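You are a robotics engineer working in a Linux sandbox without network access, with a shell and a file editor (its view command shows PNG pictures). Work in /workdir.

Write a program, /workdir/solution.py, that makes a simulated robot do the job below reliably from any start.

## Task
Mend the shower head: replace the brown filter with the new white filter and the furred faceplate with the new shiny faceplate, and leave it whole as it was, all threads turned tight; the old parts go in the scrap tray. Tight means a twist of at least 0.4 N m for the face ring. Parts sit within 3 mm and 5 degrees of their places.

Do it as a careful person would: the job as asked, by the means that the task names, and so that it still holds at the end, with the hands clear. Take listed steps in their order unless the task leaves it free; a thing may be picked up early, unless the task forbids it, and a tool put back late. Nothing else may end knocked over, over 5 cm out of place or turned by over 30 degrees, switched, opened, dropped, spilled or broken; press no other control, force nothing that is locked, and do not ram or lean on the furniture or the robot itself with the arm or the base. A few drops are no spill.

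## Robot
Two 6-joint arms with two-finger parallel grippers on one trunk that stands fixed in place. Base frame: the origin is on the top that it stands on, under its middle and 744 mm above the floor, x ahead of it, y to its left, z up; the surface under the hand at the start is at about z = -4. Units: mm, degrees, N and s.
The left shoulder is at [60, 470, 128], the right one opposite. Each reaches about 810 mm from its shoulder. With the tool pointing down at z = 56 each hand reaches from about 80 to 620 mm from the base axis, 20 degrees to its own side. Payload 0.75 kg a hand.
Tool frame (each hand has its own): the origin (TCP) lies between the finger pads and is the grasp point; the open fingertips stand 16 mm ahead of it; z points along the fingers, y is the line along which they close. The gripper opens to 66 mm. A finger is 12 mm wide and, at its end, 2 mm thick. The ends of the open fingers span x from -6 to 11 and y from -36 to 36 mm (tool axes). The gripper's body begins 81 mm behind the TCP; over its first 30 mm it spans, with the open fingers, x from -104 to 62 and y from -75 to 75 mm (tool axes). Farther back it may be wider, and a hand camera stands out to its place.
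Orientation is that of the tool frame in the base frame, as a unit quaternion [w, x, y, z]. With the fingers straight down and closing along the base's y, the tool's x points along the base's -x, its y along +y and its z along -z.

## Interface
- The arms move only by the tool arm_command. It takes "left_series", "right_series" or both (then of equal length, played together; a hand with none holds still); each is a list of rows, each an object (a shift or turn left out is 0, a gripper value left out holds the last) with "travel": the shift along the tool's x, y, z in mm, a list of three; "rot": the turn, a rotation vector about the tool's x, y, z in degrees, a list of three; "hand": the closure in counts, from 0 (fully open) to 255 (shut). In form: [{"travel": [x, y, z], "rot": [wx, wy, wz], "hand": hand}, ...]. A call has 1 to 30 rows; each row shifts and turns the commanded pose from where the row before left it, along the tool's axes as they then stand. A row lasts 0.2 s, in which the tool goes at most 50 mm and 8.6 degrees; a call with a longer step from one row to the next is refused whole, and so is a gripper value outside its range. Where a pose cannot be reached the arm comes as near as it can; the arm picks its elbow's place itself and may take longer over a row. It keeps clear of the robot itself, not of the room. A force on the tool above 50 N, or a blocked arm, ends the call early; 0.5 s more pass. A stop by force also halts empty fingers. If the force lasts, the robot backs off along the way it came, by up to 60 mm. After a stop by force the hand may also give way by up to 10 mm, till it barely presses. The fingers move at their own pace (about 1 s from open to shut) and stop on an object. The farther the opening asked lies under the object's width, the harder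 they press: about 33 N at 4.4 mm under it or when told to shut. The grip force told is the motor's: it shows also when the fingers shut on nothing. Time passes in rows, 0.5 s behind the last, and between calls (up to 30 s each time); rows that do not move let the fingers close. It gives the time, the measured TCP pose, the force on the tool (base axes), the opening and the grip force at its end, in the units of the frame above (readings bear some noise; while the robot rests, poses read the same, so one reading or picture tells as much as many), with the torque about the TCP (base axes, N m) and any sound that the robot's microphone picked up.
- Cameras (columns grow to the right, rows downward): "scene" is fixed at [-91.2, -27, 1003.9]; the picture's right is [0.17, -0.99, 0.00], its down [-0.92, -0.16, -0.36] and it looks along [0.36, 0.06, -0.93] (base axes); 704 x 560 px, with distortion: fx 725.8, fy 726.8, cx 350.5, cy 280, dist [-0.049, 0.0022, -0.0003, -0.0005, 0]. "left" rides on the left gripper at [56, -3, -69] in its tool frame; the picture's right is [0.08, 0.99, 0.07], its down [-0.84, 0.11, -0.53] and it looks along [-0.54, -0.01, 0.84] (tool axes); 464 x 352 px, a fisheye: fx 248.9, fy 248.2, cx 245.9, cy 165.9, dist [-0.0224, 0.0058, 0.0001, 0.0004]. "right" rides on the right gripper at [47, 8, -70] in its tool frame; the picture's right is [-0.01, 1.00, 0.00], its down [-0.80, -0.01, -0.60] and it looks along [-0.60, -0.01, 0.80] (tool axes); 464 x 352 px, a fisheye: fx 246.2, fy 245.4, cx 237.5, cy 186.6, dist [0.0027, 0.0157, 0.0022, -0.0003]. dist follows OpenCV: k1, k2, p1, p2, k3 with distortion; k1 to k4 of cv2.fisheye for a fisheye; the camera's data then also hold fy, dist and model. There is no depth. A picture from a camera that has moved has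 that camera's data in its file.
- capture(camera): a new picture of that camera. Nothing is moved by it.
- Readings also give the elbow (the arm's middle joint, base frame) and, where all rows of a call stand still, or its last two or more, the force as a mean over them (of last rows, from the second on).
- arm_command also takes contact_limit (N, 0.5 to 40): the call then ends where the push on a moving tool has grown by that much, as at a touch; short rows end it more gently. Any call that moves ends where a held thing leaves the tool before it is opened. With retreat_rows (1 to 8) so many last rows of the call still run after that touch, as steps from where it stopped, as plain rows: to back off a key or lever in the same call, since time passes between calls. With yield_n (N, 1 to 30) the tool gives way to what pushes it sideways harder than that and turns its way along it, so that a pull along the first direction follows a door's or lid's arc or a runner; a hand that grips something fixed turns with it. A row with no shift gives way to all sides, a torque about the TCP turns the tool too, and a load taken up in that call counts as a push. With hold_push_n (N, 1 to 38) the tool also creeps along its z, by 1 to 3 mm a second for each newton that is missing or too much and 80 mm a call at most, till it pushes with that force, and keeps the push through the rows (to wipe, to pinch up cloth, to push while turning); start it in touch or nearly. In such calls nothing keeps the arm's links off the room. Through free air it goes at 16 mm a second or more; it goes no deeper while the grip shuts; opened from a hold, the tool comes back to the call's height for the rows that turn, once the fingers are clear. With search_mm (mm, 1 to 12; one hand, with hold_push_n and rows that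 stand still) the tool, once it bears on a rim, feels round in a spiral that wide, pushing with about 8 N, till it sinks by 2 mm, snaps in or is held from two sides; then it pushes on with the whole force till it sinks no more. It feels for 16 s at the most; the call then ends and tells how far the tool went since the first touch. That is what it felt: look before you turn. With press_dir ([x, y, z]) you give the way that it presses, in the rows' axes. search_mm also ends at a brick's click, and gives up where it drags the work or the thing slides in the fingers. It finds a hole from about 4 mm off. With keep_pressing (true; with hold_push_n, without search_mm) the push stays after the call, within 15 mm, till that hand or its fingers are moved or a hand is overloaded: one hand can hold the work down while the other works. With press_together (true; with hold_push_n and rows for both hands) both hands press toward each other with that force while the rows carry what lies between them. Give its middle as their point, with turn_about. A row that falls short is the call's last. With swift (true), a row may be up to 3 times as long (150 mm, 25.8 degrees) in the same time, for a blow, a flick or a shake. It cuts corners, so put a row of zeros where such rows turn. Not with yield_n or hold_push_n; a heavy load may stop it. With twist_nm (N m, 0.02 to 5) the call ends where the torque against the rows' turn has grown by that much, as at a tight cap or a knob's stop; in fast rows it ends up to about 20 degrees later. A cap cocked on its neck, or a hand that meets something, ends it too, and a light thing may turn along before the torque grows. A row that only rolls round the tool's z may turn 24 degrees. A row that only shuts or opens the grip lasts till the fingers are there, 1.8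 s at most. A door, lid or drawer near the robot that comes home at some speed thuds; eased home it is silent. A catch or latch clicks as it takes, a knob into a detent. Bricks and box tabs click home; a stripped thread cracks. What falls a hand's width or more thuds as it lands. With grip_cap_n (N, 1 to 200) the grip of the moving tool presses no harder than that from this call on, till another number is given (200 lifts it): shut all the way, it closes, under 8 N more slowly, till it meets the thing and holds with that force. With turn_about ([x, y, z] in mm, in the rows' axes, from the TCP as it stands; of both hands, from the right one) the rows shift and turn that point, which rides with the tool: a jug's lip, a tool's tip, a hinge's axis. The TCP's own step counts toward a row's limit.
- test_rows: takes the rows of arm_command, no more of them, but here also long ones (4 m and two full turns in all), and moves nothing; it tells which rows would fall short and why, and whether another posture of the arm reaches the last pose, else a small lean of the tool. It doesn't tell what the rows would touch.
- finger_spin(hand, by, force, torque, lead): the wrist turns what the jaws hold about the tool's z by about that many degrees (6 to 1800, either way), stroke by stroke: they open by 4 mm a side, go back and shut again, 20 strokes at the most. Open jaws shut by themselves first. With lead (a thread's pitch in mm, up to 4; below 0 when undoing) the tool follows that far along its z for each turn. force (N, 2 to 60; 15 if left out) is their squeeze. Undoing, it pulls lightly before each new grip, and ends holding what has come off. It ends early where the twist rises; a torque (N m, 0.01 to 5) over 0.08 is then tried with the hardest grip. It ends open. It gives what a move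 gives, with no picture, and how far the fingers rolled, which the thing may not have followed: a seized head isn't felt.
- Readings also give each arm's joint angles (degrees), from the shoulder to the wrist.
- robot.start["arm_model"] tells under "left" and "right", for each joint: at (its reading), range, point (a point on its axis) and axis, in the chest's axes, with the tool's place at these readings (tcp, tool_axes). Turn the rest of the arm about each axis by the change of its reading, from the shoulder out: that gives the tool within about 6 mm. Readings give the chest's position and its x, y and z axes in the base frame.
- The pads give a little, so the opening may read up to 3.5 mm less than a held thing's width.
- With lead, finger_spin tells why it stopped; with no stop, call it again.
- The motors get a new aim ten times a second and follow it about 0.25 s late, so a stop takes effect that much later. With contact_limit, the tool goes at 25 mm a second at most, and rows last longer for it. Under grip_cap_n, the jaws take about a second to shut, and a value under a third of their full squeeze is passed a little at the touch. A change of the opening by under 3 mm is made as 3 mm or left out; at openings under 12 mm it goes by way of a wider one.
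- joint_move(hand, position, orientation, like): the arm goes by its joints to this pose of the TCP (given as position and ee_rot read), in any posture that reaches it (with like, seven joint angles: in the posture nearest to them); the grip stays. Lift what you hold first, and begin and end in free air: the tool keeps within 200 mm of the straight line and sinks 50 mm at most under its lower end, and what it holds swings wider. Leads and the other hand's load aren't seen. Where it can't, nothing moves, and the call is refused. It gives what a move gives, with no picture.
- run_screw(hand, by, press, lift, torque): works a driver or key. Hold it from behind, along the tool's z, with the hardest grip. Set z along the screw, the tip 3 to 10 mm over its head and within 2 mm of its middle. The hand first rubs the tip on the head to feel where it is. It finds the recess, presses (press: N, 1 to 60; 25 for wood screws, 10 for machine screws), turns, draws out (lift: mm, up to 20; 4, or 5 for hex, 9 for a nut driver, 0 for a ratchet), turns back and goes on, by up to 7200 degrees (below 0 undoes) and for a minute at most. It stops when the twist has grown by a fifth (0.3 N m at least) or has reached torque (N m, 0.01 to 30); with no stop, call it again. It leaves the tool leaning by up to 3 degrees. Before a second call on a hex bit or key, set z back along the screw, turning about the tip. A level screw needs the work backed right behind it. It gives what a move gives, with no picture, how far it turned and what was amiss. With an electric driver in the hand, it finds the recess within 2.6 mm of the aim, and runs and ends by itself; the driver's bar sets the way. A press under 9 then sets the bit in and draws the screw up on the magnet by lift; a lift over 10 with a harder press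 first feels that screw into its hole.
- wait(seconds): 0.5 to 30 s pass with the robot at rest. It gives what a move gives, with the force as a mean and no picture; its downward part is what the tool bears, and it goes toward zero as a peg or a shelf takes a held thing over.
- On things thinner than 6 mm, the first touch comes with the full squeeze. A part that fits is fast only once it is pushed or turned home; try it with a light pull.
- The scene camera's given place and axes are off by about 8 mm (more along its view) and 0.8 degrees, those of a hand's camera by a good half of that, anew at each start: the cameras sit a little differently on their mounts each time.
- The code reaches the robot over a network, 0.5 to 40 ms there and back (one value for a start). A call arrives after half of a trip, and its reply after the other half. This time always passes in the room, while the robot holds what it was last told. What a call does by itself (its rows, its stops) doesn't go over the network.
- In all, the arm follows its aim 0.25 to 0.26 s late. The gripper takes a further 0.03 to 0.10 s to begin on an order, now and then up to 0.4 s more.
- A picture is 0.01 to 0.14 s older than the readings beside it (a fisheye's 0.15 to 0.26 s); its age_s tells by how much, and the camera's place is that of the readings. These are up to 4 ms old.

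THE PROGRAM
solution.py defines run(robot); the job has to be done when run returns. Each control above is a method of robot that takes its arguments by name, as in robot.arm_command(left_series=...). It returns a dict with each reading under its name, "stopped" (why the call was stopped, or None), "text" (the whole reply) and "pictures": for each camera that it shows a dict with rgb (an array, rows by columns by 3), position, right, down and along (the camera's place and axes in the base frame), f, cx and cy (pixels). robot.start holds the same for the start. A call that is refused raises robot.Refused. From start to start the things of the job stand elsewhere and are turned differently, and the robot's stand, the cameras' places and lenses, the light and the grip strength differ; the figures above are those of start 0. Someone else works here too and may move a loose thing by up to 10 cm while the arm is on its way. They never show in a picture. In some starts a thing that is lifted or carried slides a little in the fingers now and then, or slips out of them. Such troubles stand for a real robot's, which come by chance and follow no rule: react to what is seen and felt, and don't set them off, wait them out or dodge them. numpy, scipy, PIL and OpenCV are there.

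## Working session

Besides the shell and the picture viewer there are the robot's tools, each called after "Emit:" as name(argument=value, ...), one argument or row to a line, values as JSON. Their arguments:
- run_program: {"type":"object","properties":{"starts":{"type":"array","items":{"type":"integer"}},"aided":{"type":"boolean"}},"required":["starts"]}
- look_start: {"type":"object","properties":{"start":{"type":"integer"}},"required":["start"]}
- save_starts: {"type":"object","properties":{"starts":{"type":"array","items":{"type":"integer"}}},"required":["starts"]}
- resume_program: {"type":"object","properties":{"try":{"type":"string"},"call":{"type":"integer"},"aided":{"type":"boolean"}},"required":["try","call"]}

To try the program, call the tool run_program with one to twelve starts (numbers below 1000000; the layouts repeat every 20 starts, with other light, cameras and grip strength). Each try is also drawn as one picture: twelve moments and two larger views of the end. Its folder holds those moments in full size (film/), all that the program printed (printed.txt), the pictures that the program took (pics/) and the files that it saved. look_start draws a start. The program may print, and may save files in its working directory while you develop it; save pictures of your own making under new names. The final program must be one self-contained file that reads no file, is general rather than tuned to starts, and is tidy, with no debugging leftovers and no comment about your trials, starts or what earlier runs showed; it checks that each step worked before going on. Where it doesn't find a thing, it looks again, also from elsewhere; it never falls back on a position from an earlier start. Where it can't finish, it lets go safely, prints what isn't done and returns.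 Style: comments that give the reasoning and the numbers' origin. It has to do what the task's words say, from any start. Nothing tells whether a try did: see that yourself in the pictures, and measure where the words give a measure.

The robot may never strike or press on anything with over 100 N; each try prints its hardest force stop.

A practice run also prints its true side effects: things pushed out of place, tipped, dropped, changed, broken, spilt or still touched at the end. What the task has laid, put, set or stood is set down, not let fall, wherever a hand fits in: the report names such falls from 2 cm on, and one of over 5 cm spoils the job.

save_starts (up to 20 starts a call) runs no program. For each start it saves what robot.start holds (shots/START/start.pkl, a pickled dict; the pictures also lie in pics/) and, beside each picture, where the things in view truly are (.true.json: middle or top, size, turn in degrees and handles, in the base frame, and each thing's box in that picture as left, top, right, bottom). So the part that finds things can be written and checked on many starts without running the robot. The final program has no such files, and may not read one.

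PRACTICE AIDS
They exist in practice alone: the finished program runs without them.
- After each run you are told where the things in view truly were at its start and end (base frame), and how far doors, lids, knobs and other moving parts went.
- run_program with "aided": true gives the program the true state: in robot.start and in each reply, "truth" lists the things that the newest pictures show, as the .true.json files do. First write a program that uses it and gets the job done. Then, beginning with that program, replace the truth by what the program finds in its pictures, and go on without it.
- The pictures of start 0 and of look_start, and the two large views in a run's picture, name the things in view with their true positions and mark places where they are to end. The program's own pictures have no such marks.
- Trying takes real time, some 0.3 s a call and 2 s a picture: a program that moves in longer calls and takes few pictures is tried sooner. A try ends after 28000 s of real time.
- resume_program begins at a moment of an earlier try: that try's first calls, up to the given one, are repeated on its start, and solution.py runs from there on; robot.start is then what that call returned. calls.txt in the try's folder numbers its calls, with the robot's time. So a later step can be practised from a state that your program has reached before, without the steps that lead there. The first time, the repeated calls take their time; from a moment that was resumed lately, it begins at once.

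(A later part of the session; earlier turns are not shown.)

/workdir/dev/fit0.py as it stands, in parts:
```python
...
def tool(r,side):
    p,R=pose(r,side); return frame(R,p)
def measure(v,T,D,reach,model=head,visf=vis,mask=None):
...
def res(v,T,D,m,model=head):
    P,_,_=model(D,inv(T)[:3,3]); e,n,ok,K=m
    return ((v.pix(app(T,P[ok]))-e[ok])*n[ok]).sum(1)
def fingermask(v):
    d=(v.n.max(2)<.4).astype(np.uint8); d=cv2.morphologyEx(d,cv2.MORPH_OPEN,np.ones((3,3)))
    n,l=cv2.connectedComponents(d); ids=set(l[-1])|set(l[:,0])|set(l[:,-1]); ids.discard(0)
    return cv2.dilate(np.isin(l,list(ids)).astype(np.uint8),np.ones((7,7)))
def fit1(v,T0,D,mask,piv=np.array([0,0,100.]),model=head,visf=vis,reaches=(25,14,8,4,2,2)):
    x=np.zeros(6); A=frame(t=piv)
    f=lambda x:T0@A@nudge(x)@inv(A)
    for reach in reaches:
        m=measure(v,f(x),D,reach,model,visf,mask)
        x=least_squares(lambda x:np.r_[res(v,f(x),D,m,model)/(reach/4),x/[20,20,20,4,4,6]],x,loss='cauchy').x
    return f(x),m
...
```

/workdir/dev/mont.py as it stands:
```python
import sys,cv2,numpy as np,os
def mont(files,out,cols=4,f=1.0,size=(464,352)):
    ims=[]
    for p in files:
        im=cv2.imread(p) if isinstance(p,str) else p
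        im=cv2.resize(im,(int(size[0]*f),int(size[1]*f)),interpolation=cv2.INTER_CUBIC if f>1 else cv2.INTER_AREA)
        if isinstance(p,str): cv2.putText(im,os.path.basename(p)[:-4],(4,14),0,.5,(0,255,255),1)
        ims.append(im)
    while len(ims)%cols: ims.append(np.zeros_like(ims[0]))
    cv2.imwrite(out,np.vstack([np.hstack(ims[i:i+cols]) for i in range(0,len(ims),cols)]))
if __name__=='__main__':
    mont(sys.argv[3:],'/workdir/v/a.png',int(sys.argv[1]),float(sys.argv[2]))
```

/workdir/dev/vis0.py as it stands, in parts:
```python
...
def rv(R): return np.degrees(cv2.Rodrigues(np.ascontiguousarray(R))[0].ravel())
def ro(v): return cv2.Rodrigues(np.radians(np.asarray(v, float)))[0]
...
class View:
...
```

```bash
cd /workdir; mkdir -p src; cat > src/p1.py <<'EOF'
import cv2
import numpy as np
from scipy import ndimage
from scipy.spatial.transform import Rotation

inv = np.linalg.inv
norm = np.linalg.norm
UP = np.array([0.0, 0.0, 1.0])
FINGERS_DOWN = np.diag([-1.0, 1.0, -1.0])


def rot(vector):
    """Rotation matrix of a rotation vector in degrees."""
    return cv2.Rodrigues(np.radians(np.asarray(vector, float)))[0]


def rotvec(matrix):
    return np.degrees(Rotation.from_matrix(matrix).as_rotvec())


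def frame(axes=np.eye(3), origin=(0, 0, 0)):
    pose = np.eye(4)
    pose[:3, :3], pose[:3, 3] = axes, origin
    return pose


def shift(vector):
    return frame(origin=vector)


def nudge(six):
    """Pose of a shift and a rotation vector."""
    return frame(rot(six[3:6]), six[:3])


def apply(pose, points):
    return np.asarray(points, float) @ pose[:3, :3].T + pose[:3, 3]


def apart(goal, pose):
    """Shift and turn, in base axes, that lead from pose to goal."""
    return np.r_[goal[:3, 3] - pose[:3, 3], rotvec(goal[:3, :3] @ pose[:3, :3].T)]


def unit(vector):
    return vector / (norm(vector, axis=-1, keepdims=True) + 1e-12)


class Arm:
    JOINTS = [0, 1, 3, 4, 5, 6]
    LAG_UP = np.array([0.33, 0.3, 0.7, 0.15, 0.05, 0.4])
    LAG_DOWN = np.array([-0.28, -1.15, -0.5, -0.15, -0.28, -0.4])

    def __init__(self, robot, side):
        self.robot, self.side = robot, side
        model = robot.start["arm_model"][side]
        chest = np.array(robot.start["chest position"])
        self.q_model = np.array(model["at"])[self.JOINTS]
        self.limits = np.array(model["range"])[self.JOINTS]
        self.points = np.array(model["point"])[self.JOINTS] + chest
        self.axes = unit(np.array(model["axis"])[self.JOINTS])
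        self.tool_model = frame(Rotation.from_matrix(np.transpose(model["tool_axes"])).as_matrix(), model["tcp"] + chest)
        self.shoulder = self.points[1]
        self.read(robot.start)
        self.command = self.pose
        self.lag_up, self.lag_down = self.LAG_UP.copy(), self.LAG_DOWN.copy()

    def chain(self, q):
        """Tool pose and Jacobian (per degree) at the joint angles q."""
        link, axes, points = np.eye(4), [], []
        for axis, point, turn in zip(self.axes, self.points, q - self.q_model):
            axes.append(link[:3, :3] @ axis)
            points.append(apply(link, point))
            turned = rot(axis * turn)
            link = link @ frame(turned, point - turned @ point)
        pose = link @ self.tool_model
        return pose, np.hstack([np.radians(np.cross(axes, pose[:3, 3] - points)), axes]).T

    def forward(self, q):
        return self.chain(q)[0]

    def inverse(self, goal, seed):
        """Joint angles near seed that reach goal, or None."""
        q = np.array(seed, float)
        for _ in range(40):
            pose, jacobian = self.chain(q)
            miss = apart(goal, pose)
            if np.abs(miss).max() < 1e-3:
                return q
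            step = np.linalg.lstsq(jacobian, miss, rcond=None)[0]
            q += step * min(1, 20 / np.abs(step).max())
        return None

    def read(self, reply):
        self.reply = reply
        w, x, y, z = reply[self.side + "_ee_rot"]
        self.pose = frame(Rotation.from_quat([x, y, z, w]).as_matrix(), reply[self.side + "_position"])
        told = np.array(reply[self.side + "_joint angles"])[self.JOINTS]
        solved = self.inverse(self.pose, told)
        self.q = told if solved is None else solved
        self.width = reply[self.side + "_grip_width"]
        self.force = np.array(reply.get(self.side + "_mean force", reply[self.side + "_wrist_force"]))
        return reply

    def play(self, poses, hand=None, rest=2, **options):
        rows = []
        for pose in poses:
            step = inv(self.command) @ pose
            turn = rotvec(step[:3, :3])
            count = int(max(norm(step[:3, 3]) / 45, norm(turn) / 8.3)) + 1
            rows += [{"travel": (rot(-turn * i / count) @ step[:3, 3] / count).tolist(), "rot": (turn / count).tolist()}
                     for i in range(count)]
            self.command = pose
        rows += [{"travel": [0, 0, 0]} for _ in range(rest)]
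        if hand is not None:
            rows[0]["hand"] = hand
        for first in range(0, len(rows), 30):
            self.read(self.robot.arm_command(**{self.side + "_series": rows[first:first + 30]}, **options))
            if self.reply["stopped"]:
                break
        return self.reply

    def lag(self):
        q = self.inverse(self.command, self.q)
        return np.zeros(6) if q is None else q - self.q

    def follow(self, path, **options):
        start, lag, poses = self.q, self.lag(), []
        last = start.copy()
        sense = np.zeros(6)
        for q in path:
            moves = np.abs(q - last) > 0.06
            sense = np.where(moves, np.sign(q - last), sense)
            last = np.where(moves, q, last)
            poses.append(self.forward(last + np.where(sense > 0, self.lag_up, np.where(sense < 0, self.lag_down, (self.lag_up + self.lag_down) / 2))))
        self.play(poses, **options)
        return sense

    def line(self, goal, step):
        miss = apart(goal, self.pose)
        count = int(max(norm(miss[:3]) / step, norm(miss[3:]) / 6)) + 1
        path, q = [], self.q
        for share in np.arange(1, count + 1) / count:
            q = self.inverse(frame(rot(miss[3:] * share) @ self.pose[:3, :3], self.pose[:3, 3] + miss[:3] * share), q)
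            path.append(q)
        return path

    def solve(self, goal):
        out = goal[:3, 3] - 200 * goal[:3, 2] - self.shoulder
        azimuth = np.degrees(np.arctan2(out[1], out[0]))
        q = np.array([azimuth * self.axes[0, 2], 20, 70, 0, 90, 0])
        roll = rotvec(self.forward(q)[:3, :3].T @ goal[:3, :3])[2]
        q[5] = roll * (self.axes[5] @ self.tool_model[:3, 2])
        q = self.inverse(goal, q)
        if q is None or (q < self.limits[:, 0] + 5).any() or (q > self.limits[:, 1] - 5).any() or q[2] < 24:
            return None
        return q

    def swing(self, q_goal, **options):
        miss = apart(self.forward(q_goal), self.pose)
        count = int(max(norm(miss[:3]) / 25, norm(miss[3:]) / 6, np.abs(q_goal - self.q).max() / 6)) + 2
        share = (1 - np.cos(np.pi * np.arange(1, count + 1) / count)) / 2
        return self.follow(self.q + np.outer(share, q_goal - self.q), **options)

    def stance(self, position, lean=0.0, roll=0.0):
        out = np.asarray(position) - self.shoulder
        return frame(rot(UP * np.degrees(np.arctan2(out[1], out[0]))) @ rot([0, -lean, 0]) @ FINGERS_DOWN @ rot(UP * roll), position)
EOF
cat > dev/logw.py <<'EOF'

import pickle
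np.set_printoptions(precision=2, suppress=True, linewidth=220)
class Logged:
    def __init__(s, robot):
        s._r, s.start, s.Refused, s.log = robot, robot.start, robot.Refused, [('start', {}, robot.start)]
    def __getattr__(s, name):
        def f(**kw):
            r = getattr(s._r, name)(**kw); s.log.append((name, kw, r)); return r
        return f
    def save(s): pickle.dump(s.log, open('log.pkl', 'wb'))
EOF
cat > dev/e2.py <<'EOF'
def run(robot):
    robot = Logged(robot)
    try: main(robot)
    finally: robot.save()
def main(robot):
    T = {t['name']: t for t in robot.start['truth']}
    A = {s: Arm(robot, s) for s in ('left', 'right')}
    h = np.array(T['face ring']['centre'])
    def park(a): a.swing(a.solve(a.stance([290, a.shoulder[1] * .8, 240], 15)), hand=0)
    def over(a, p, roll, leans=(0, 10, 20, 30, 40, 50), hand=None):
        for lean in leans:
            q = a.solve(a.stance(p, lean, roll))
            if q is not None: break
        a.swing(q, hand=hand, rest=2 if hand is None else 6); print(a.side, lean, roll, 'miss', apart(a.forward(q), a.pose), a.q - q, a.reply['stopped'], a.width)
        robot.capture(camera=a.side)
        return a.forward(q)
    for a in A.values(): park(a); robot.capture(camera=a.side)
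    robot.capture(camera='scene')
    rng = np.random.default_rng(0)
    for a in A.values():
        over(a, h + [0, 0, 110], 0)
        for roll, hand in ((0, 0), (75, 60), (150, 120), (-75, 180), (-150, 255)): over(a, h + [0, 0, 65], roll, hand=hand)
        over(a, h + [0, 0, 65], 0, (25, 40), hand=0)
        g = over(a, h + [0, 0, 70], 0)
        for k in range(4):
            goal = shift(rng.uniform(-4, 4, 3)) @ g
            for i in range(3):
                q0 = a.q; path = a.line(goal, 2); s = a.follow(path)
                print('  fine', i, apart(goal, a.pose), 'want', path[-1] - q0, 'got', a.q - q0, 'lag', a.lag())
        over(a, h + [0, 0, 110], 0)
        if a.side == 'right':
            for n in ('white filter', 'shiny faceplate'):
                p = np.array(T[n]['centre']); top = T[n]['foot_top_z'][1]
                over(a, [p[0], p[1], 180], 0)
                for roll in (0, 80): over(a, [p[0], p[1], top + 50], roll)
                over(a, [p[0], p[1], 180], 0)
        park(a)
    print(robot.test_rows(right_series=[{'travel': [0, 0, 10]}]))
    print(robot.test_rows(right_series=[{'travel': [0, 0, 10]}, {'travel': [0, 0, 1000]}]))
EOF
cat src/p1.py dev/logw.py dev/e2.py > solution.py
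```

```text
(no output)
```

Emit:
run_program(
  starts=[9,14,19],
  aided=true,
)

```text
start 9: the program ran to its end; ended at 164 s after 89 calls; force stops 0; side effects: none; picture: runs/003_start9/film.png
truly, at the start (base frame, mm): white filter middle [300.0, -112.0, 28.0], turned 27.0 degrees; shiny faceplate middle [334.0, -219.0, 10.0], turned 86.0 degrees; face ring middle [292.0, 12.0, 98.0], turned -88.0 degrees; furred faceplate middle [292.0, 12.0, 109.0], turned -88.0 degrees; scrap top [184.0, 282.0, 4.0], turned -67.0 degrees; shower head body middle [292.0, 12.0, 53.0], turned -88.0 degrees; leaflet middle [502.0, 122.0, 128.0], turned -103.0 degrees; scrap tray middle [184.0, 282.0, 14.0], turned -67.0 degrees
truly, at the end (base frame, mm): white filter middle [300.0, -112.0, 28.0], turned 27.0 degrees; shiny faceplate middle [334.0, -219.0, 10.0], turned 86.0 degrees; face ring middle [292.0, 12.0, 98.0], turned -88.0 degrees; furred faceplate middle [292.0, 12.0, 109.0], turned -88.0 degrees; scrap top [184.0, 282.0, 4.0], turned -67.0 degrees; scrap tray middle [184.0, 282.0, 14.0], turned -67.0 degrees; leaflet middle [502.0, 122.0, 128.0], turned -103.0 degrees; shower head body middle [292.0, 12.0, 53.0], turned -88.0 degrees
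e': [36.0, 36.0, 58.0], 'yaw': 27.0, 'tilt': 0, 'foot_top_z': [-1.0, 57.0]}, {'name': 'shiny faceplate', 'centre': [334.0, -219.0, 10.0], 'size': [52.0, 52.0, 21.0], 'yaw': 86.0, 'tilt': 0, 'foot_top_z': [-1.0, 21.0]}, {'name': 'face ring', 'centre': [292.0, 12.0, 98.0], 'size': [62.0, 60.0, 17.0], 'yaw': -88.0, 'tilt': 0, 'foot_top_z': [89.0, 106.0]}, {'name': 'furred faceplate', 'centre': [292.0, 12.0, 109.0], 'size': [52.0, 52.0, 21.0], 'yaw': -88.0, 'tilt': 0, 'foot_top_z': [99.0, 120.0]}, {'name': 'scrap', 'top': [184.0, 282.0, 4.0], 'size': [176.0, 126.0], 'yaw': -67.0}, {'name': 'scrap tray', 'centre': [184.0, 282.0, 14.0], 'size': [183.0, 132.0, 30.0], 'yaw': -67.0, 'tilt': 0, 'foot_top_z': [-1.0, 29.0]}, {'name': 'leaflet', 'centre': [502.0, 122.0, 128.0], 'size': [407.0, 187.0, 257.0], 'yaw': -103.0, 'tilt': 0, 'foot_top_z': [-1.0, 257.0]}, {'name': 'shower head body', 'centre': [292.0, 12.0, 53.0], 'size': [53.0, 53.0, 91.0], 'yaw': -88.0, 'tilt': 0, 'foot_top_z': [8.0, 99.0]}], 'pictures': {}}
{'stopped': None, 'text': "right hand would fall short: row 2 (row 2: the arm can't take that pose from this posture; short by 619.0 mm and 0.0 degrees; no clear posture reaches the last pose from here)", 'right hand would fall short': "row 2 (row 2: the arm can't take that pose from this posture; short by 619.0 mm and 0.0 degrees; no clear posture reaches the last pose from here)", 'truth': [{'name': 'white filter', 'centre': [300.0, -112.0, 28.0], 'size': [36.0, 36.0, 58.0], 'yaw': 27.0, 'tilt': 0, 'foot_top_z': [-1.0, 57.0]}, {'name': 'shiny faceplate', 'centre': [334.0, -219.0, 10.0], 'size': [52.0, 52.0, 21.0], 'yaw': 86.0, 'tilt': 0, 'foot_top_z': [-1.0, 21.0]}, {'name': 'face ring', 'centre': [292.0, 12.0, 98.0], 'size': [62.0, 60.0, 17.0], 'yaw': -88.0, 'tilt':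 0, 'foot_top_z': [89.0, 106.0]}, {'name': 'furred faceplate', 'centre': [292.0, 12.0, 109.0], 'size': [52.0, 52.0, 21.0], 'yaw': -88.0, 'tilt': 0, 'foot_top_z': [99.0, 120.0]}, {'name': 'scrap', 'top': [184.0, 282.0, 4.0], 'size': [176.0, 126.0], 'yaw': -67.0}, {'name': 'scrap tray', 'centre': [184.0, 282.0, 14.0], 'size': [183.0, 132.0, 30.0], 'yaw': -67.0, 'tilt': 0, 'foot_top_z': [-1.0, 29.0]}, {'name': 'leaflet', 'centre': [502.0, 122.0, 128.0], 'size': [407.0, 187.0, 257.0], 'yaw': -103.0, 'tilt': 0, 'foot_top_z': [-1.0, 257.0]}, {'name': 'shower head body', 'centre': [292.0, 12.0, 53.0], 'size': [53.0, 53.0, 91.0], 'yaw': -88.0, 'tilt': 0, 'foot_top_z': [8.0, 99.0]}], 'pictures': {}}

start 14: the program ran to its end; ended at 168 s after 89 calls; force stops 0; side effects: none; picture: runs/003_start14/film.png
truly, at the start (base frame, mm): white filter middle [235.0, -75.0, 17.0], turned -116.0 degrees; shiny faceplate middle [138.0, -203.0, 1.0], turned -162.0 degrees; face ring middle [231.0, 33.0, 78.0], turned -87.0 degrees; furred faceplate middle [231.0, 33.0, 88.0], turned -87.0 degrees; scrap top [154.0, 280.0, -4.0], turned -56.0 degrees; leaflet middle [425.0, -16.0, 115.0], turned -94.0 degrees; shower head body middle [231.0, 33.0, 39.0], turned -87.0 degrees; scrap tray middle [154.0, 280.0, 6.0], turned -56.0 degrees
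truly, at the end (base frame, mm): white filter middle [235.0, -75.0, 17.0], turned -116.0 degrees; shiny faceplate middle [138.0, -203.0, 1.0], turned -162.0 degrees; face ring middle [231.0, 33.0, 78.0], turned -87.0 degrees; furred faceplate middle [231.0, 33.0, 88.0], turned -87.0 degrees; scrap top [154.0, 280.0, -4.0], turned -56.0 degrees; scrap tray middle [154.0, 280.0, 6.0], turned -56.0 degrees; shower head body middle [231.0, 33.0, 39.0], turned -87.0 degrees; leaflet middle [425.0, -16.0, 115.0], turned -94.0 degrees
ze': [32.0, 32.0, 51.0], 'yaw': -116.0, 'tilt': 0, 'foot_top_z': [-9.0, 42.0]}, {'name': 'shiny faceplate', 'centre': [138.0, -203.0, 1.0], 'size': [46.0, 46.0, 19.0], 'yaw': -162.0, 'tilt': 0, 'foot_top_z': [-9.0, 10.0]}, {'name': 'face ring', 'centre': [231.0, 33.0, 78.0], 'size': [55.0, 53.0, 15.0], 'yaw': -87.0, 'tilt': 0, 'foot_top_z': [70.0, 85.0]}, {'name': 'furred faceplate', 'centre': [231.0, 33.0, 88.0], 'size': [46.0, 46.0, 19.0], 'yaw': -87.0, 'tilt': 0, 'foot_top_z': [79.0, 97.0]}, {'name': 'scrap', 'top': [154.0, 280.0, -4.0], 'size': [170.0, 118.0], 'yaw': -56.0}, {'name': 'scrap tray', 'centre': [154.0, 280.0, 6.0], 'size': [176.0, 123.0, 30.0], 'yaw': -56.0, 'tilt': 0, 'foot_top_z': [-9.0, 21.0]}, {'name': 'shower head body', 'centre': [231.0, 33.0, 39.0], 'size': [47.0, 47.0, 80.0], 'yaw': -87.0, 'tilt': 0, 'foot_top_z': [-1.0, 79.0]}, {'name': 'leaflet', 'centre': [425.0, -16.0, 115.0], 'size': [391.0, 179.0, 247.0], 'yaw': -94.0, 'tilt': 0, 'foot_top_z': [-9.0, 238.0]}], 'pictures': {}}
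{'stopped': None, 'text': "right hand would fall short: row 2 (row 2: the arm can't take that pose from this posture; short by 625.0 mm and 0.0 degrees; no clear posture reaches the last pose from here)", 'right hand would fall short': "row 2 (row 2: the arm can't take that pose from this posture; short by 625.0 mm and 0.0 degrees; no clear posture reaches the last pose from here)", 'truth': [{'name': 'white filter', 'centre': [235.0, -75.0, 17.0], 'size': [32.0, 32.0, 51.0], 'yaw': -116.0, 'tilt': 0, 'foot_top_z': [-9.0, 42.0]}, {'name': 'shiny faceplate', 'centre': [138.0, -203.0, 1.0], 'size': [46.0, 46.0, 19.0], 'yaw': -162.0, 'tilt': 0, 'foot_top_z': [-9.0, 10.0]}, {'name': 'face ring', 'centre': [231.0, 33.0, 78.0], 'size': [55.0, 53.0, 15.0], 'yaw': -87.0, 'tilt': 0, 'foot_top_z': [70.0, 85.0]}, {'name': 'furred faceplate', 'centre': [231.0, 33.0, 88.0], 'size': [46.0, 46.0, 19.0], 'yaw': -87.0, 'tilt': 0, 'foot_top_z': [79.0, 97.0]}, {'name': 'scrap', 'top': [154.0, 280.0, -4.0], 'size': [170.0, 118.0], 'yaw': -56.0}, {'name': 'scrap tray', 'centre': [154.0, 280.0, 6.0], 'size': [176.0, 123.0, 30.0], 'yaw': -56.0, 'tilt': 0, 'foot_top_z': [-9.0, 21.0]}, {'name': 'shower head body', 'centre': [231.0, 33.0, 39.0], 'size': [47.0, 47.0, 80.0], 'yaw': -87.0, 'tilt': 0, 'foot_top_z': [-1.0, 79.0]}, {'name': 'leaflet', 'centre': [425.0, -16.0, 115.0], 'size': [391.0, 179.0, 247.0], 'yaw': -94.0, 'tilt': 0, 'foot_top_z': [-9.0, 238.0]}], 'pictures': {}}

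start 19: the program ran to its end; ended at 167 s after 89 calls; force stops 0; side effects: none; picture: runs/003_start19/film.png
truly, at the start (base frame, mm): white filter middle [263.0, -98.0, 22.0], turned -30.0 degrees; shiny faceplate middle [198.0, -131.0, 5.0], turned 50.0 degrees; face ring middle [333.0, 4.0, 87.0], turned -84.0 degrees; furred faceplate middle [333.0, 4.0, 98.0], turned -84.0 degrees; scrap top [273.0, 177.0, -2.0], turned -81.0 degrees; shower head body middle [333.0, 4.0, 45.0], turned -84.0 degrees; scrap tray middle [273.0, 177.0, 8.0], turned -81.0 degrees; leaflet middle [634.0, -5.0, 131.0], turned -84.0 degrees
truly, at the end (base frame, mm): white filter middle [263.0, -98.0, 22.0], turned -30.0 degrees; shiny faceplate middle [198.0, -131.0, 5.0], turned 50.0 degrees; face ring middle [333.0, 4.0, 87.0], turned -84.0 degrees; furred faceplate middle [333.0, 4.0, 98.0], turned -84.0 degrees; scrap top [273.0, 177.0, -2.0], turned -81.0 degrees; scrap tray middle [273.0, 177.0, 8.0], turned -81.0 degrees; shower head body middle [333.0, 4.0, 45.0], turned -84.0 degrees
.12 -0.1  -0.47 -0.02  0.78] None 66.0
right 0 0 miss [ 1.1   0.4  -1.5  -0.67  0.38 -0.02] [ 0.19 -0.68  0.55 -0.1  -0.63  0.18] None 66.0
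{'stopped': None, 'text': 'every row is in reach', 'every row is in reach': '', 'truth': [{'name': 'white filter', 'centre': [263.0, -98.0, 22.0], 'size': [34.0, 34.0, 54.0], 'yaw': -30.0, 'tilt': 0, 'foot_top_z': [-5.0, 49.0]}, {'name': 'shiny faceplate', 'centre': [198.0, -131.0, 5.0], 'size': [49.0, 49.0, 20.0], 'yaw': 50.0, 'tilt': 0, 'foot_top_z': [-5.0, 15.0]}, {'name': 'face ring', 'centre': [333.0, 4.0, 87.0], 'size': [58.0, 57.0, 16.0], 'yaw': -84.0, 'tilt': 0, 'foot_top_z': [79.0, 95.0]}, {'name': 'furred faceplate', 'centre': [333.0, 4.0, 98.0], 'size': [49.0, 49.0, 20.0], 'yaw': -84.0, 'tilt': 0, 'foot_top_z': [88.0, 108.0]}, {'name': 'scrap', 'top': [273.0, 177.0, -2.0], 'size': [151.0, 121.0], 'yaw': -81.0}, {'name': 'scrap tray', 'centre': [273.0, 177.0, 8.0], 'size': [157.0, 127.0, 26.0], 'yaw': -81.0, 'tilt': 0, 'foot_top_z': [-5.0, 21.0]}, {'name': 'shower head body', 'centre': [333.0, 4.0, 45.0], 'size': [50.0, 50.0, 85.0], 'yaw': -84.0, 'tilt': 0, 'foot_top_z': [3.0, 88.0]}], 'pictures': {}}
{'stopped': None, 'text': "right hand would fall short: row 2 (row 2: the arm can't take that pose from this posture; short by 624.0 mm and 0.0 degrees; no clear posture reaches the last pose from here)", 'right hand would fall short': "row 2 (row 2: the arm can't take that pose from this posture; short by 624.0 mm and 0.0 degrees; no clear posture reaches the last pose from here)", 'truth': [{'name': 'white filter', 'centre': [263.0, -98.0, 22.0], 'size': [34.0, 34.0, 54.0], 'yaw': -30.0, 'tilt': 0, 'foot_top_z': [-5.0, 49.0]}, {'name': 'shiny faceplate', 'centre': [198.0, -131.0, 5.0], 'size': [49.0, 49.0, 20.0], 'yaw': 50.0, 'tilt': 0, 'foot_top_z': [-5.0, 15.0]}, {'name': 'face ring', 'centre': [333.0, 4.0, 87.0], 'size': [58.0, 57.0, 16.0], 'yaw': -84.0, 'tilt':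 0, 'foot_top_z': [79.0, 95.0]}, {'name': 'furred faceplate', 'centre': [333.0, 4.0, 98.0], 'size': [49.0, 49.0, 20.0], 'yaw': -84.0, 'tilt': 0, 'foot_top_z': [88.0, 108.0]}, {'name': 'scrap', 'top': [273.0, 177.0, -2.0], 'size': [151.0, 121.0], 'yaw': -81.0}, {'name': 'scrap tray', 'centre': [273.0, 177.0, 8.0], 'size': [157.0, 127.0, 26.0], 'yaw': -81.0, 'tilt': 0, 'foot_top_z': [-5.0, 21.0]}, {'name': 'shower head body', 'centre': [333.0, 4.0, 45.0], 'size': [50.0, 50.0, 85.0], 'yaw': -84.0, 'tilt': 0, 'foot_top_z': [3.0, 88.0]}], 'pictures': {}}
```

```bash
cd /workdir; grep -v '^{' runs/003_start14/printed.txt | sed 's/  */ /g' | head -30
```

```text
left 0 0 miss [-0.1 -0.5 0.6 -0.25 0.45 -0.25] [ 0.18 -0.04 0.18 -0.51 -0.07 0.43] None 66.1
left 0 0 miss [-0.5 -0.3 0.8 -0.25 0.45 -0. ] [ 0.15 0.05 0.07 -0.51 -0.05 0.21] None 66.1
left 0 75 miss [-0.6 0.6 -1.2 0.11 0.4 -0.01] [ 0.1 -0.05 -0.15 -0.33 -0.05 0.16] None 50.2
left 0 150 miss [ 0.4 -1.3 3.8 -0.39 0.26 -0.12] [ 0.15 0.02 0.7 -0.39 -0.45 0.32] None 35.0
left 0 -75 miss [-0.7 0.6 0.3 0.1 0.35 -0.08] [ 0.07 0.02 0.03 -0.29 -0.26 0.18] None 19.0
left 0 -150 miss [-0.7 0.5 1.3 0.04 0.48 0.11] [ 0.13 0.03 0.2 -0.44 -0.44 0.08] None 0.0
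left 25 0 miss [ 0.1 -1.3 0.4 -0.12 0.26 0. ] [ 0.08 -0.19 0.33 -0.39 -0.13 0.22] None 66.1
left 0 0 miss [-2.3 -0.6 0.1 0.1 0.35 -0. ] [-0.17 -0.1 0.18 -0.29 -0.3 -0.13] None 66.1
 fine 0 [-0.8 0.06 0.33 -0.06 0.32 -0. ] want [ 0.12 0.63 -0.31 0.29 -0.1 0.09] got [ 0.17 0.67 -0.31 -0.03 -0.2 0.17] lag [ 0.24 0.26 -0.5 0.47 -0.15 0.31]
 fine 1 [-0.8 0.26 0.33 -0.06 0.32 -0. ] want [-0.05 -0.04 -0. 0.32 0.1 -0.09] got [ 0.01 0.04 -0.06 -0. 0.02 0.01] lag [ 0.02 -0.46 0.16 0.47 0.13 -0.49]
 fine 2 [-0.4 -0.94 0.33 -0.22 0.29 -0. ] want [-0.06 -0.08 0.06 0.32 0.08 -0.09] got [ 0. -0.15 0.24 -0.03 0.07 0.01] lag [ 0.02 -1.08 -0.14 0.5 0.06 -0.5 ]
 fine 0 [-0.07 -0.49 1.3 -0.31 0.35 -0. ] want [ 0.31 -1.32 0.67 0.35 0.55 0.27] got [ 0.47 -1.26 0.83 -0.09 0.5 0.48] lag [ 0.17 -1.21 0.54 0.59 0.1 0.13]
 fine 1 [-0.97 1.21 -1.9 0.39 0.57 0.16] want [-0.16 -0.06 -0.16 0.44 0.05 -0.21] got [-0.05 -0.21 -0.29 0.05 -0.24 -0.22] lag [-0.39 -1. -0.37 0.54 0.12 -0.39]
 fine 2 [-0.17 -1.49 3. -0.6 0.13 0.16] want [-0.11 0.15 0.13 0.39 0.29 0.01] got [-0.05 0.31 0.45 0.05 0.31 -0.05] lag [-0.34 0.13 0.38 0.49 0.02 0.05]
 fine 0 [-0.35 1.64 0.45 0.07 0.51 0.25] want [-0.57 0.39 -0.62 0.34 -0.28 -0.45] got [-0.35 0.56 -0.81 -0.11 -0.52 -0.43] lag [-0.5 0.13 -0.32 0.6 -0.04 -0.42]
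 fine 1 [ 0.45 -0.06 1.65 -0.25 0.45 0.25] want [-0.22 -0.17 0.18 0.45 0.24 -0.02] got [ 0.04 -0.13 0.44 -0.06 0.01 0.05] lag [-0.55 -1.19 0.45 0.66 0.28 -0.05]
 fine 2 [-1.55 0.34 -0.05 0.13 0.19 0.25] want [-0.27 -0.04 -0.25 0.51 0.23 -0.07] got [-0.37 0. -0.33 0.38 0.07 -0.42] lag [-0.17 -0.43 -0.42 0.28 0.21 -0.06]
 fine 0 [ 0.08 -0.27 2.42 0.03 0.25 0.16] want [-0.22 0.13 0.63 0.13 -0.58 0.01] got [-0.13 0.05 1.23 -0.1 -1.22 -0.02] lag [-0.37 0.34 0.1 0.33 0.36 0.02]
 fine 1 [-0.02 -0.27 0.72 -0.12 0.22 0.16] want [-0.09 0.08 -0.6 0.22 0.64 0.04] got [ 0. 0.08 -0.45 -0.03 0.53 0. ] lag [-0.37 0.31 -0.65 0.41 0.16 -0. ]
 fine 2 [-0.12 -0.07 -0.18 -0.12 0.22 0.16] want [-0.09 0.01 -0.15 0.26 0.11 0.03] got [-0. 0.02 -0.21 0. 0.19 -0. ] lag [-0.37 -0.45 -0.44 0.41 -0.02 0. ]
left 0 0 miss [ 0.4 -0.5 -0.2 -0.03 0.57 0.16] [ 0.25 -0.28 0.41 -0.54 -0.31 0.09] None 66.1
right 0 0 miss [-0.8 0.2 -1.1 -0.05 0.67 0.37] [ 0.14 -0.25 0.25 -0.63 -0.26 0.37] None 66.1
right 0 0 miss [-0.4 0.2 1.8 0.21 0.29 -0.04] [ 0.08 0.07 0.22 -0.35 -0.18 0.02] None 66.1
right 0 75 miss [-0.7 -1.6 -3. -0.33 0.47 0.03] [ 0.11 0.09 -0.73 -0.34 0.18 0.12] None 50.2
right 0 150 miss [ 0.1 1.2 1.2 0.4 0.12 -0.04] [ 0.06 -0.02 0.26 -0.24 0.09 0.01] None 35.0
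right 0 -75 miss [-1.2 -0.9 -4.4 -0.45 0.5 -0.15] [ 0.03 -0.17 -0.54 -0.33 0.12 -0.14] None 19.0
right 0 -150 miss [-0.1 0.4 4.4 0.62 -0.01 0.03] [ 0.05 0.46 0.03 -0.19 0.1 0.06] None 0.0
right 25 0 miss [ 0.9 1.6 1.2 0.46 0.19 -0.03] [ 0.17 -0.09 0.26 -0.45 0.21 0.27] None 66.1
right 0 0 miss [-0.6 -0. -0.7 -0.04 0.25 -0.04] [ 0.02 -0.06 -0.04 -0.23 -0.03 -0.04] None 66.1
 fine 0 [ 0.16 -0.23 2.84 0.19 0.13 0.05] want [-0.45 -0.71 1.04 0.23 -0.21 -0.39] got [-0.35 -0.57 1.34 0.04 -0.51 -0.25] lag [-0.38 -1.29 0.4 0.34 0.02 -0.53]
```

```bash
cd /workdir; python3 dev/mont.py 5 0.8 $(ls runs/003_start19/pics/*right.png | tail -15)
```

```text
(no output)
```

View /workdir/v/a.png

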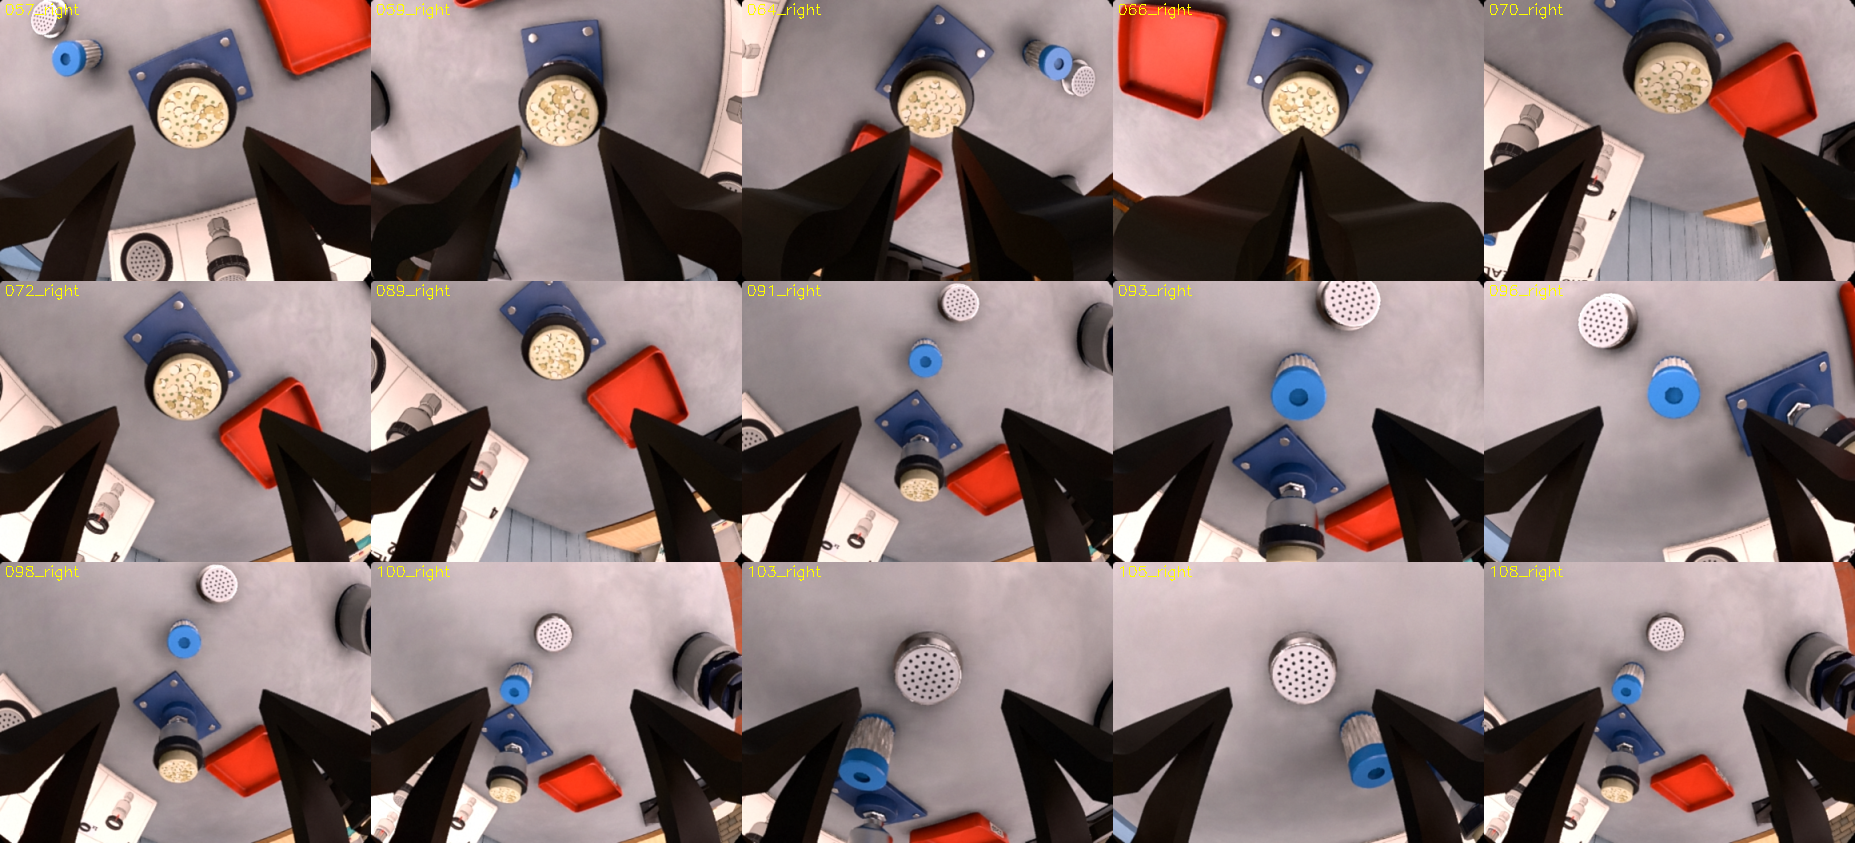

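```bash
cd /workdir; cat > dev/scale.py <<'EOF'
import json,numpy as np
def feats(things):
    T={t['name']:t for t in things}
    z0=np.mean([T[n]['foot_top_z'][0] for n in ('white filter','shiny faceplate','leaflet') if n in T])
    b,r,f,w=T['shower head body'],T['face ring'],T['furred faceplate'],T['white filter']
    return [b['size'][0],b['size'][2],*(np.array(b['foot_top_z'])-z0),*r['size'],*(np.array(r['foot_top_z'])-z0),f['size'][0],f['size'][2],*(np.array(f['foot_top_z'])-z0),w['size'][0],w['size'][2]]
X=np.array([feats(json.load(open(f'/workdir/shots/{s}/pics/000_scene.true.json'))['things']) for s in range(20)])
sc=X.sum(1); sc=sc/sc.mean()*X[:,0].mean()/50
NOM=(X/sc[:,None]).mean(0)
def scale(things): return np.dot(feats(things),NOM)/np.dot(NOM,NOM)
if __name__=='__main__':
    for n,a,b,i in zip('bD bL b0 b1 rD rD2 rH r0 r1 fD fH f0 f1 wD wH'.split(),NOM,(X/sc[:,None]).std(0),range(99)): print(n,a.round(2),b.round(2),np.polyfit(sc,X[:,i],1).round(1),end=' | ')
    print(sc.round(3))
EOF
python3 dev/scale.py
cat > dev/fit1.py <<'EOF'
from fit0 import *
from scale import scale
from mont import mont
np.set_printoptions(precision=2, suppress=True, linewidth=220)
def shots(run):
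    log=pickle.load(open(run+'/log.pkl','rb')); last=None; out=[]
    for n,kw,r in log:
        if 'left_position' in r: last=r
        if n=='capture' and kw['camera']!='scene':
            c=kw['camera']; out.append((c,View(r['pictures'][c]),tool(last,c),last))
    return log[0][2],out
D0=dict(a=40,b=60,t=8,sr=4.5,sh=1.,sa=28,sb=48,rr=28.7,r0=84.5,r1=100.5,fr=21,f1=113.6)
if __name__=='__main__':
  OUT=[]
  for run in sys.argv[1:]:
    st,S=shots(run); s=scale(st['truth']); T={t['name']:t for t in st['truth']}; b=T['shower head body']
    Tw=frame(ro([0,0,b['yaw']+90]),[*b['centre'][:2],b['centre'][2]-50.9*s])
    D={k:a*s for k,a in D0.items()}
    masks={c:fingermask(v) for c,v,_,_ in S[:2]}
    S=S[2:20]; V=[x[1] for x in S]
    MK=[masks[x[0]] if x[3][x[0]+'_grip_width']>30 else cv2.dilate(((x[1].n.max(2)<.4)&(np.arange(352)[:,None]>np.nonzero(masks[x[0]][60:,120:340].any(1))[0][0]+60)).astype(np.uint8),np.ones((5,5))) for x in S]
    Ts=[fit1(v,inv(v.T)@Tw,D,m)[0] for v,m in zip(V,MK)]
    keys=['a','b','sr','sa','sb','fr','rr','sh']
    for it in range(3):
        M=[measure(v,T,D,3 if it==0 else 2,mask=m) for v,T,m in zip(V,Ts,MK)]
        def un(x): return dict(D,**{k:D[k]+x[i] for i,k in enumerate(keys)}),[T@nudge(x[len(keys)+6*i:]) for i,T in enumerate(Ts)]
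        def F(x):
            D2,T2=un(x); return np.r_[np.concatenate([res(v,T,D2,m) for v,T,m in zip(V,T2,M)])/.3]
        sp=np.zeros((sum(m[2].sum() for m in M),len(keys)+6*len(V)),bool); sp[:,:len(keys)]=1; k=0
        for i,m in enumerate(M): sp[k:k+m[2].sum(),len(keys)+6*i:len(keys)+6*i+6]=1; k+=m[2].sum()
        o=least_squares(F,np.zeros(len(keys)+6*len(V)),loss='soft_l1',max_nfev=25,jac_sparsity=sp,x_scale='jac'); D,Ts=un(o.x)
    print(run,s,{k:round(float(a/s),2) for k,a in D.items()},np.median(np.abs(o.fun))*.3)
    for side in ('left','right'):
        I=[i for i,x in enumerate(S) if x[0]==side]
        mount=inv(S[I[0]][2])@V[I[0]].T
        def G(x):
            o=[]
            for i in I:
                Tt=V[i].T@inv(mount); true=Tw@inv(Ts[i])@inv(frame(ro(x[3:6])@mount[:3,:3],mount[:3,3]+x[:3]))
                o.append(np.r_[true[:3,3]-Tt[:3,3],rv(true[:3,:3]@Tt[:3,:3].T)])
            return np.array(o)
        x=least_squares(lambda x:np.r_[((G(x)-x[6:])/[.5,.5,.5,.3,.3,.5])[1:6].ravel(),x[:3]/4,x[3:6]/.4],np.zeros(12),loss='soft_l1').x
        print(side,'mount',mount[:3,3],x[:6],'err',x[6:])
        if run==sys.argv[1]:
            for i,g in zip(I,G(x)): print('   ',np.round(S[i][3][side+'_joint angles']),g)
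        OUT.append((run,side,frame(ro(x[3:6])@mount[:3,:3],mount[:3,3]+x[:3])))
  pickle.dump(OUT,open('dev/mounts.pkl','wb'))
EOF
time python3 dev/fit1.py runs/003_start9 runs/003_start14 runs/003_start19
```

```text
bD 50.0 0.26 [49.7  0.3] | bL 85.58 0.22 [86.3 -0.7] | b0 8.12 0.42 [8.1 0. ] | b1 93.66 0.27 [93.4  0.2] | rD 58.38 0.29 [57.7  0.7] | rD2 57.0 0.32 [57.5 -0.5] | rH 15.99 0.25 [16.6 -0.6] | r0 84.57 0.27 [86.3 -1.7] | r1 100.66 0.27 [101.3  -0.7] | fD 49.34 0.33 [48.1  1.2] | fH 20.1 0.29 [18.8  1.3] | f0 93.66 0.27 [93.4  0.2] | f1 113.85 0.29 [115.8  -1.9] | wD 34.32 0.29 [33.   1.3] | wH 54.32 0.28 [53.5  0.8] | [0.962 0.923 0.957 1.017 0.959 1.043 0.948 0.952 1.016 1.062 1.061 0.994
 0.949 0.982 0.936 1.016 1.048 0.936 0.943 0.994]
runs/003_start9 1.0632499678083218 {'a': 39.73, 'b': 59.66, 't': 8.0, 'sr': 4.62, 'sh': 3.44, 'sa': 27.94, 'sb': 47.68, 'rr': 28.38, 'r0': 84.5, 'r1': 100.5, 'fr': 20.78, 'f1': 113.6} 0.19828860220518
left mount [ 49.93  -5.84 -64.11] [-1.61 -2.98 -0.2  -0.09  0.02  0.02] err [ 0.12 -0.64  2.68  0.17 -0.72 -3.79]
    [ 63.  35.   0.  42.  -0. 103.   0.] [ 0.31 -0.66  2.2  -0.04 -0.74 -3.77]
    [63. 33.  0. 54. -0. 93.  0.] [ 0.06 -0.59  2.45  0.09 -0.7  -3.84]
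    [ 63.  33.   0.  54.  -0.  93. -75.] [-0.06 -0.57  2.75  0.1  -0.78 -3.64]
    [  63.   33.    0.   54.   -0.   93. -150.] [ 0.06 -0.78  2.68  0.22 -0.85 -3.96]
    [63. 33.  0. 53. -0. 93. 75.] [ 0.31 -0.45  2.54  0.22 -0.66 -3.77]
    [ 63.  33.   0.  54.  -0.  93. 150.] [ 0.23 -0.82  3.    0.21 -0.64 -3.74]
    [63. 15.  0. 87. -0. 54.  0.] [-1.26  1.03  2.67  0.85 -2.06 -3.59]
    [63. 33.  0. 53. -0. 94. -0.] [ 0.24 -0.93  2.49 -0.   -0.76 -3.8 ]
    [ 63.  35.   0.  41.  -0. 104.   0.] [ 0.32 -0.42  1.93 -0.01 -0.67 -3.63]
right mount [ 53.7   -3.86 -66.98] [-3.8  -1.17  0.01  0.03  0.3   0.01] err [  4.35 -12.07   0.99  -2.06   3.98  -0.08]
    [64. 31.  0. 48. -0. 90.  0.] [  4.14 -11.86  -1.78  -2.11   4.02  -0.02]
    [64. 40.  0. 40. -0. 99. -0.] [  4.52 -11.94   0.67  -2.1    4.03   0.15]
    [64. 40.  0. 42. -0. 98. 75.] [  4.37 -12.1    0.91  -2.04   4.01  -0.05]
    [ 64.  40.   0.  42.  -0.  98. 150.] [  4.22 -11.97   1.06  -2.04   4.02  -0.45]
    [ 64.  40.   0.  42.  -0.  98. -75.] [  4.25 -12.26   0.99  -2.     3.93  -0.1 ]
    [  64.   40.    0.   42.   -0.   98. -150.] [  4.42 -12.07   1.3   -2.1    3.91  -0.01]
    [65. 19.  0. 80. -0. 56.  0.] [  5.42 -12.13  -4.05  -2.14   3.96  -1.01]
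    [ 64.  40.   0.  40.   0. 100.   0.] [  4.33 -11.61   0.65  -2.12   4.03   0.16]
    [64. 31.  0. 49. -0. 90. -0.] [  4.24 -11.67  -1.79  -2.08   4.02   0.07]
runs/003_start14 0.9355616790623387 {'a': 39.77, 'b': 59.74, 't': 8.0, 'sr': 4.55, 'sh': 3.51, 'sa': 27.94, 'sb': 47.63, 'rr': 28.38, 'r0': 84.5, 'r1': 100.5, 'fr': 20.73, 'f1': 113.6} 0.18506992344891565
left mount [ 51.43  -5.19 -68.99] [-2.34 -1.45  0.02  0.03  0.36  0.01] err [ 9.93  9.56  0.7   4.8  -1.36 -4.03]
right mount [ 52.2    6.35 -69.32] [-1.17 -1.9  -0.08  0.05  0.43  0.02] err [ 2.09 -4.65  1.21  0.7   3.36 -2.98]
runs/003_start19 0.9936546739104031 {'a': 40.03, 'b': 59.77, 't': 8.0, 'sr': 4.58, 'sh': 3.63, 'sa': 27.99, 'sb': 47.79, 'rr': 28.51, 'r0': 84.5, 'r1': 100.5, 'fr': 20.86, 'f1': 113.6} 0.17563869444687644
left mount [ 49.84  -0.8  -67.45] [-3.94  0.3  -0.17 -0.24  0.15 -0.  ] err [ 1.36  0.05 -0.1   0.39 -0.54  1.55]
right mount [ 52.86   3.32 -68.99] [-6.71 -2.7   0.18 -0.25  0.16  0.02] err [-0.01 -1.71 -6.58  1.64  2.36 -1.52]
real	0m26.667s
user	0m26.220s
sys	0m0.515s
```

```bash
cd /workdir; python3 -c "
import cv2,numpy as np
o=[]
for p in ['runs/003_start19/pics/096_right.png','runs/003_start19/pics/066_right.png']:
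    im=cv2.imread(p)[140:352,40:300]; im=(255*(im/255.)**.45).astype(np.uint8); o.append(cv2.resize(im,None,fx=3.5,fy=3.5,interpolation=cv2.INTER_CUBIC))
cv2.imwrite('v/a.png',np.hstack(o))"
```

```text
(no output)
```

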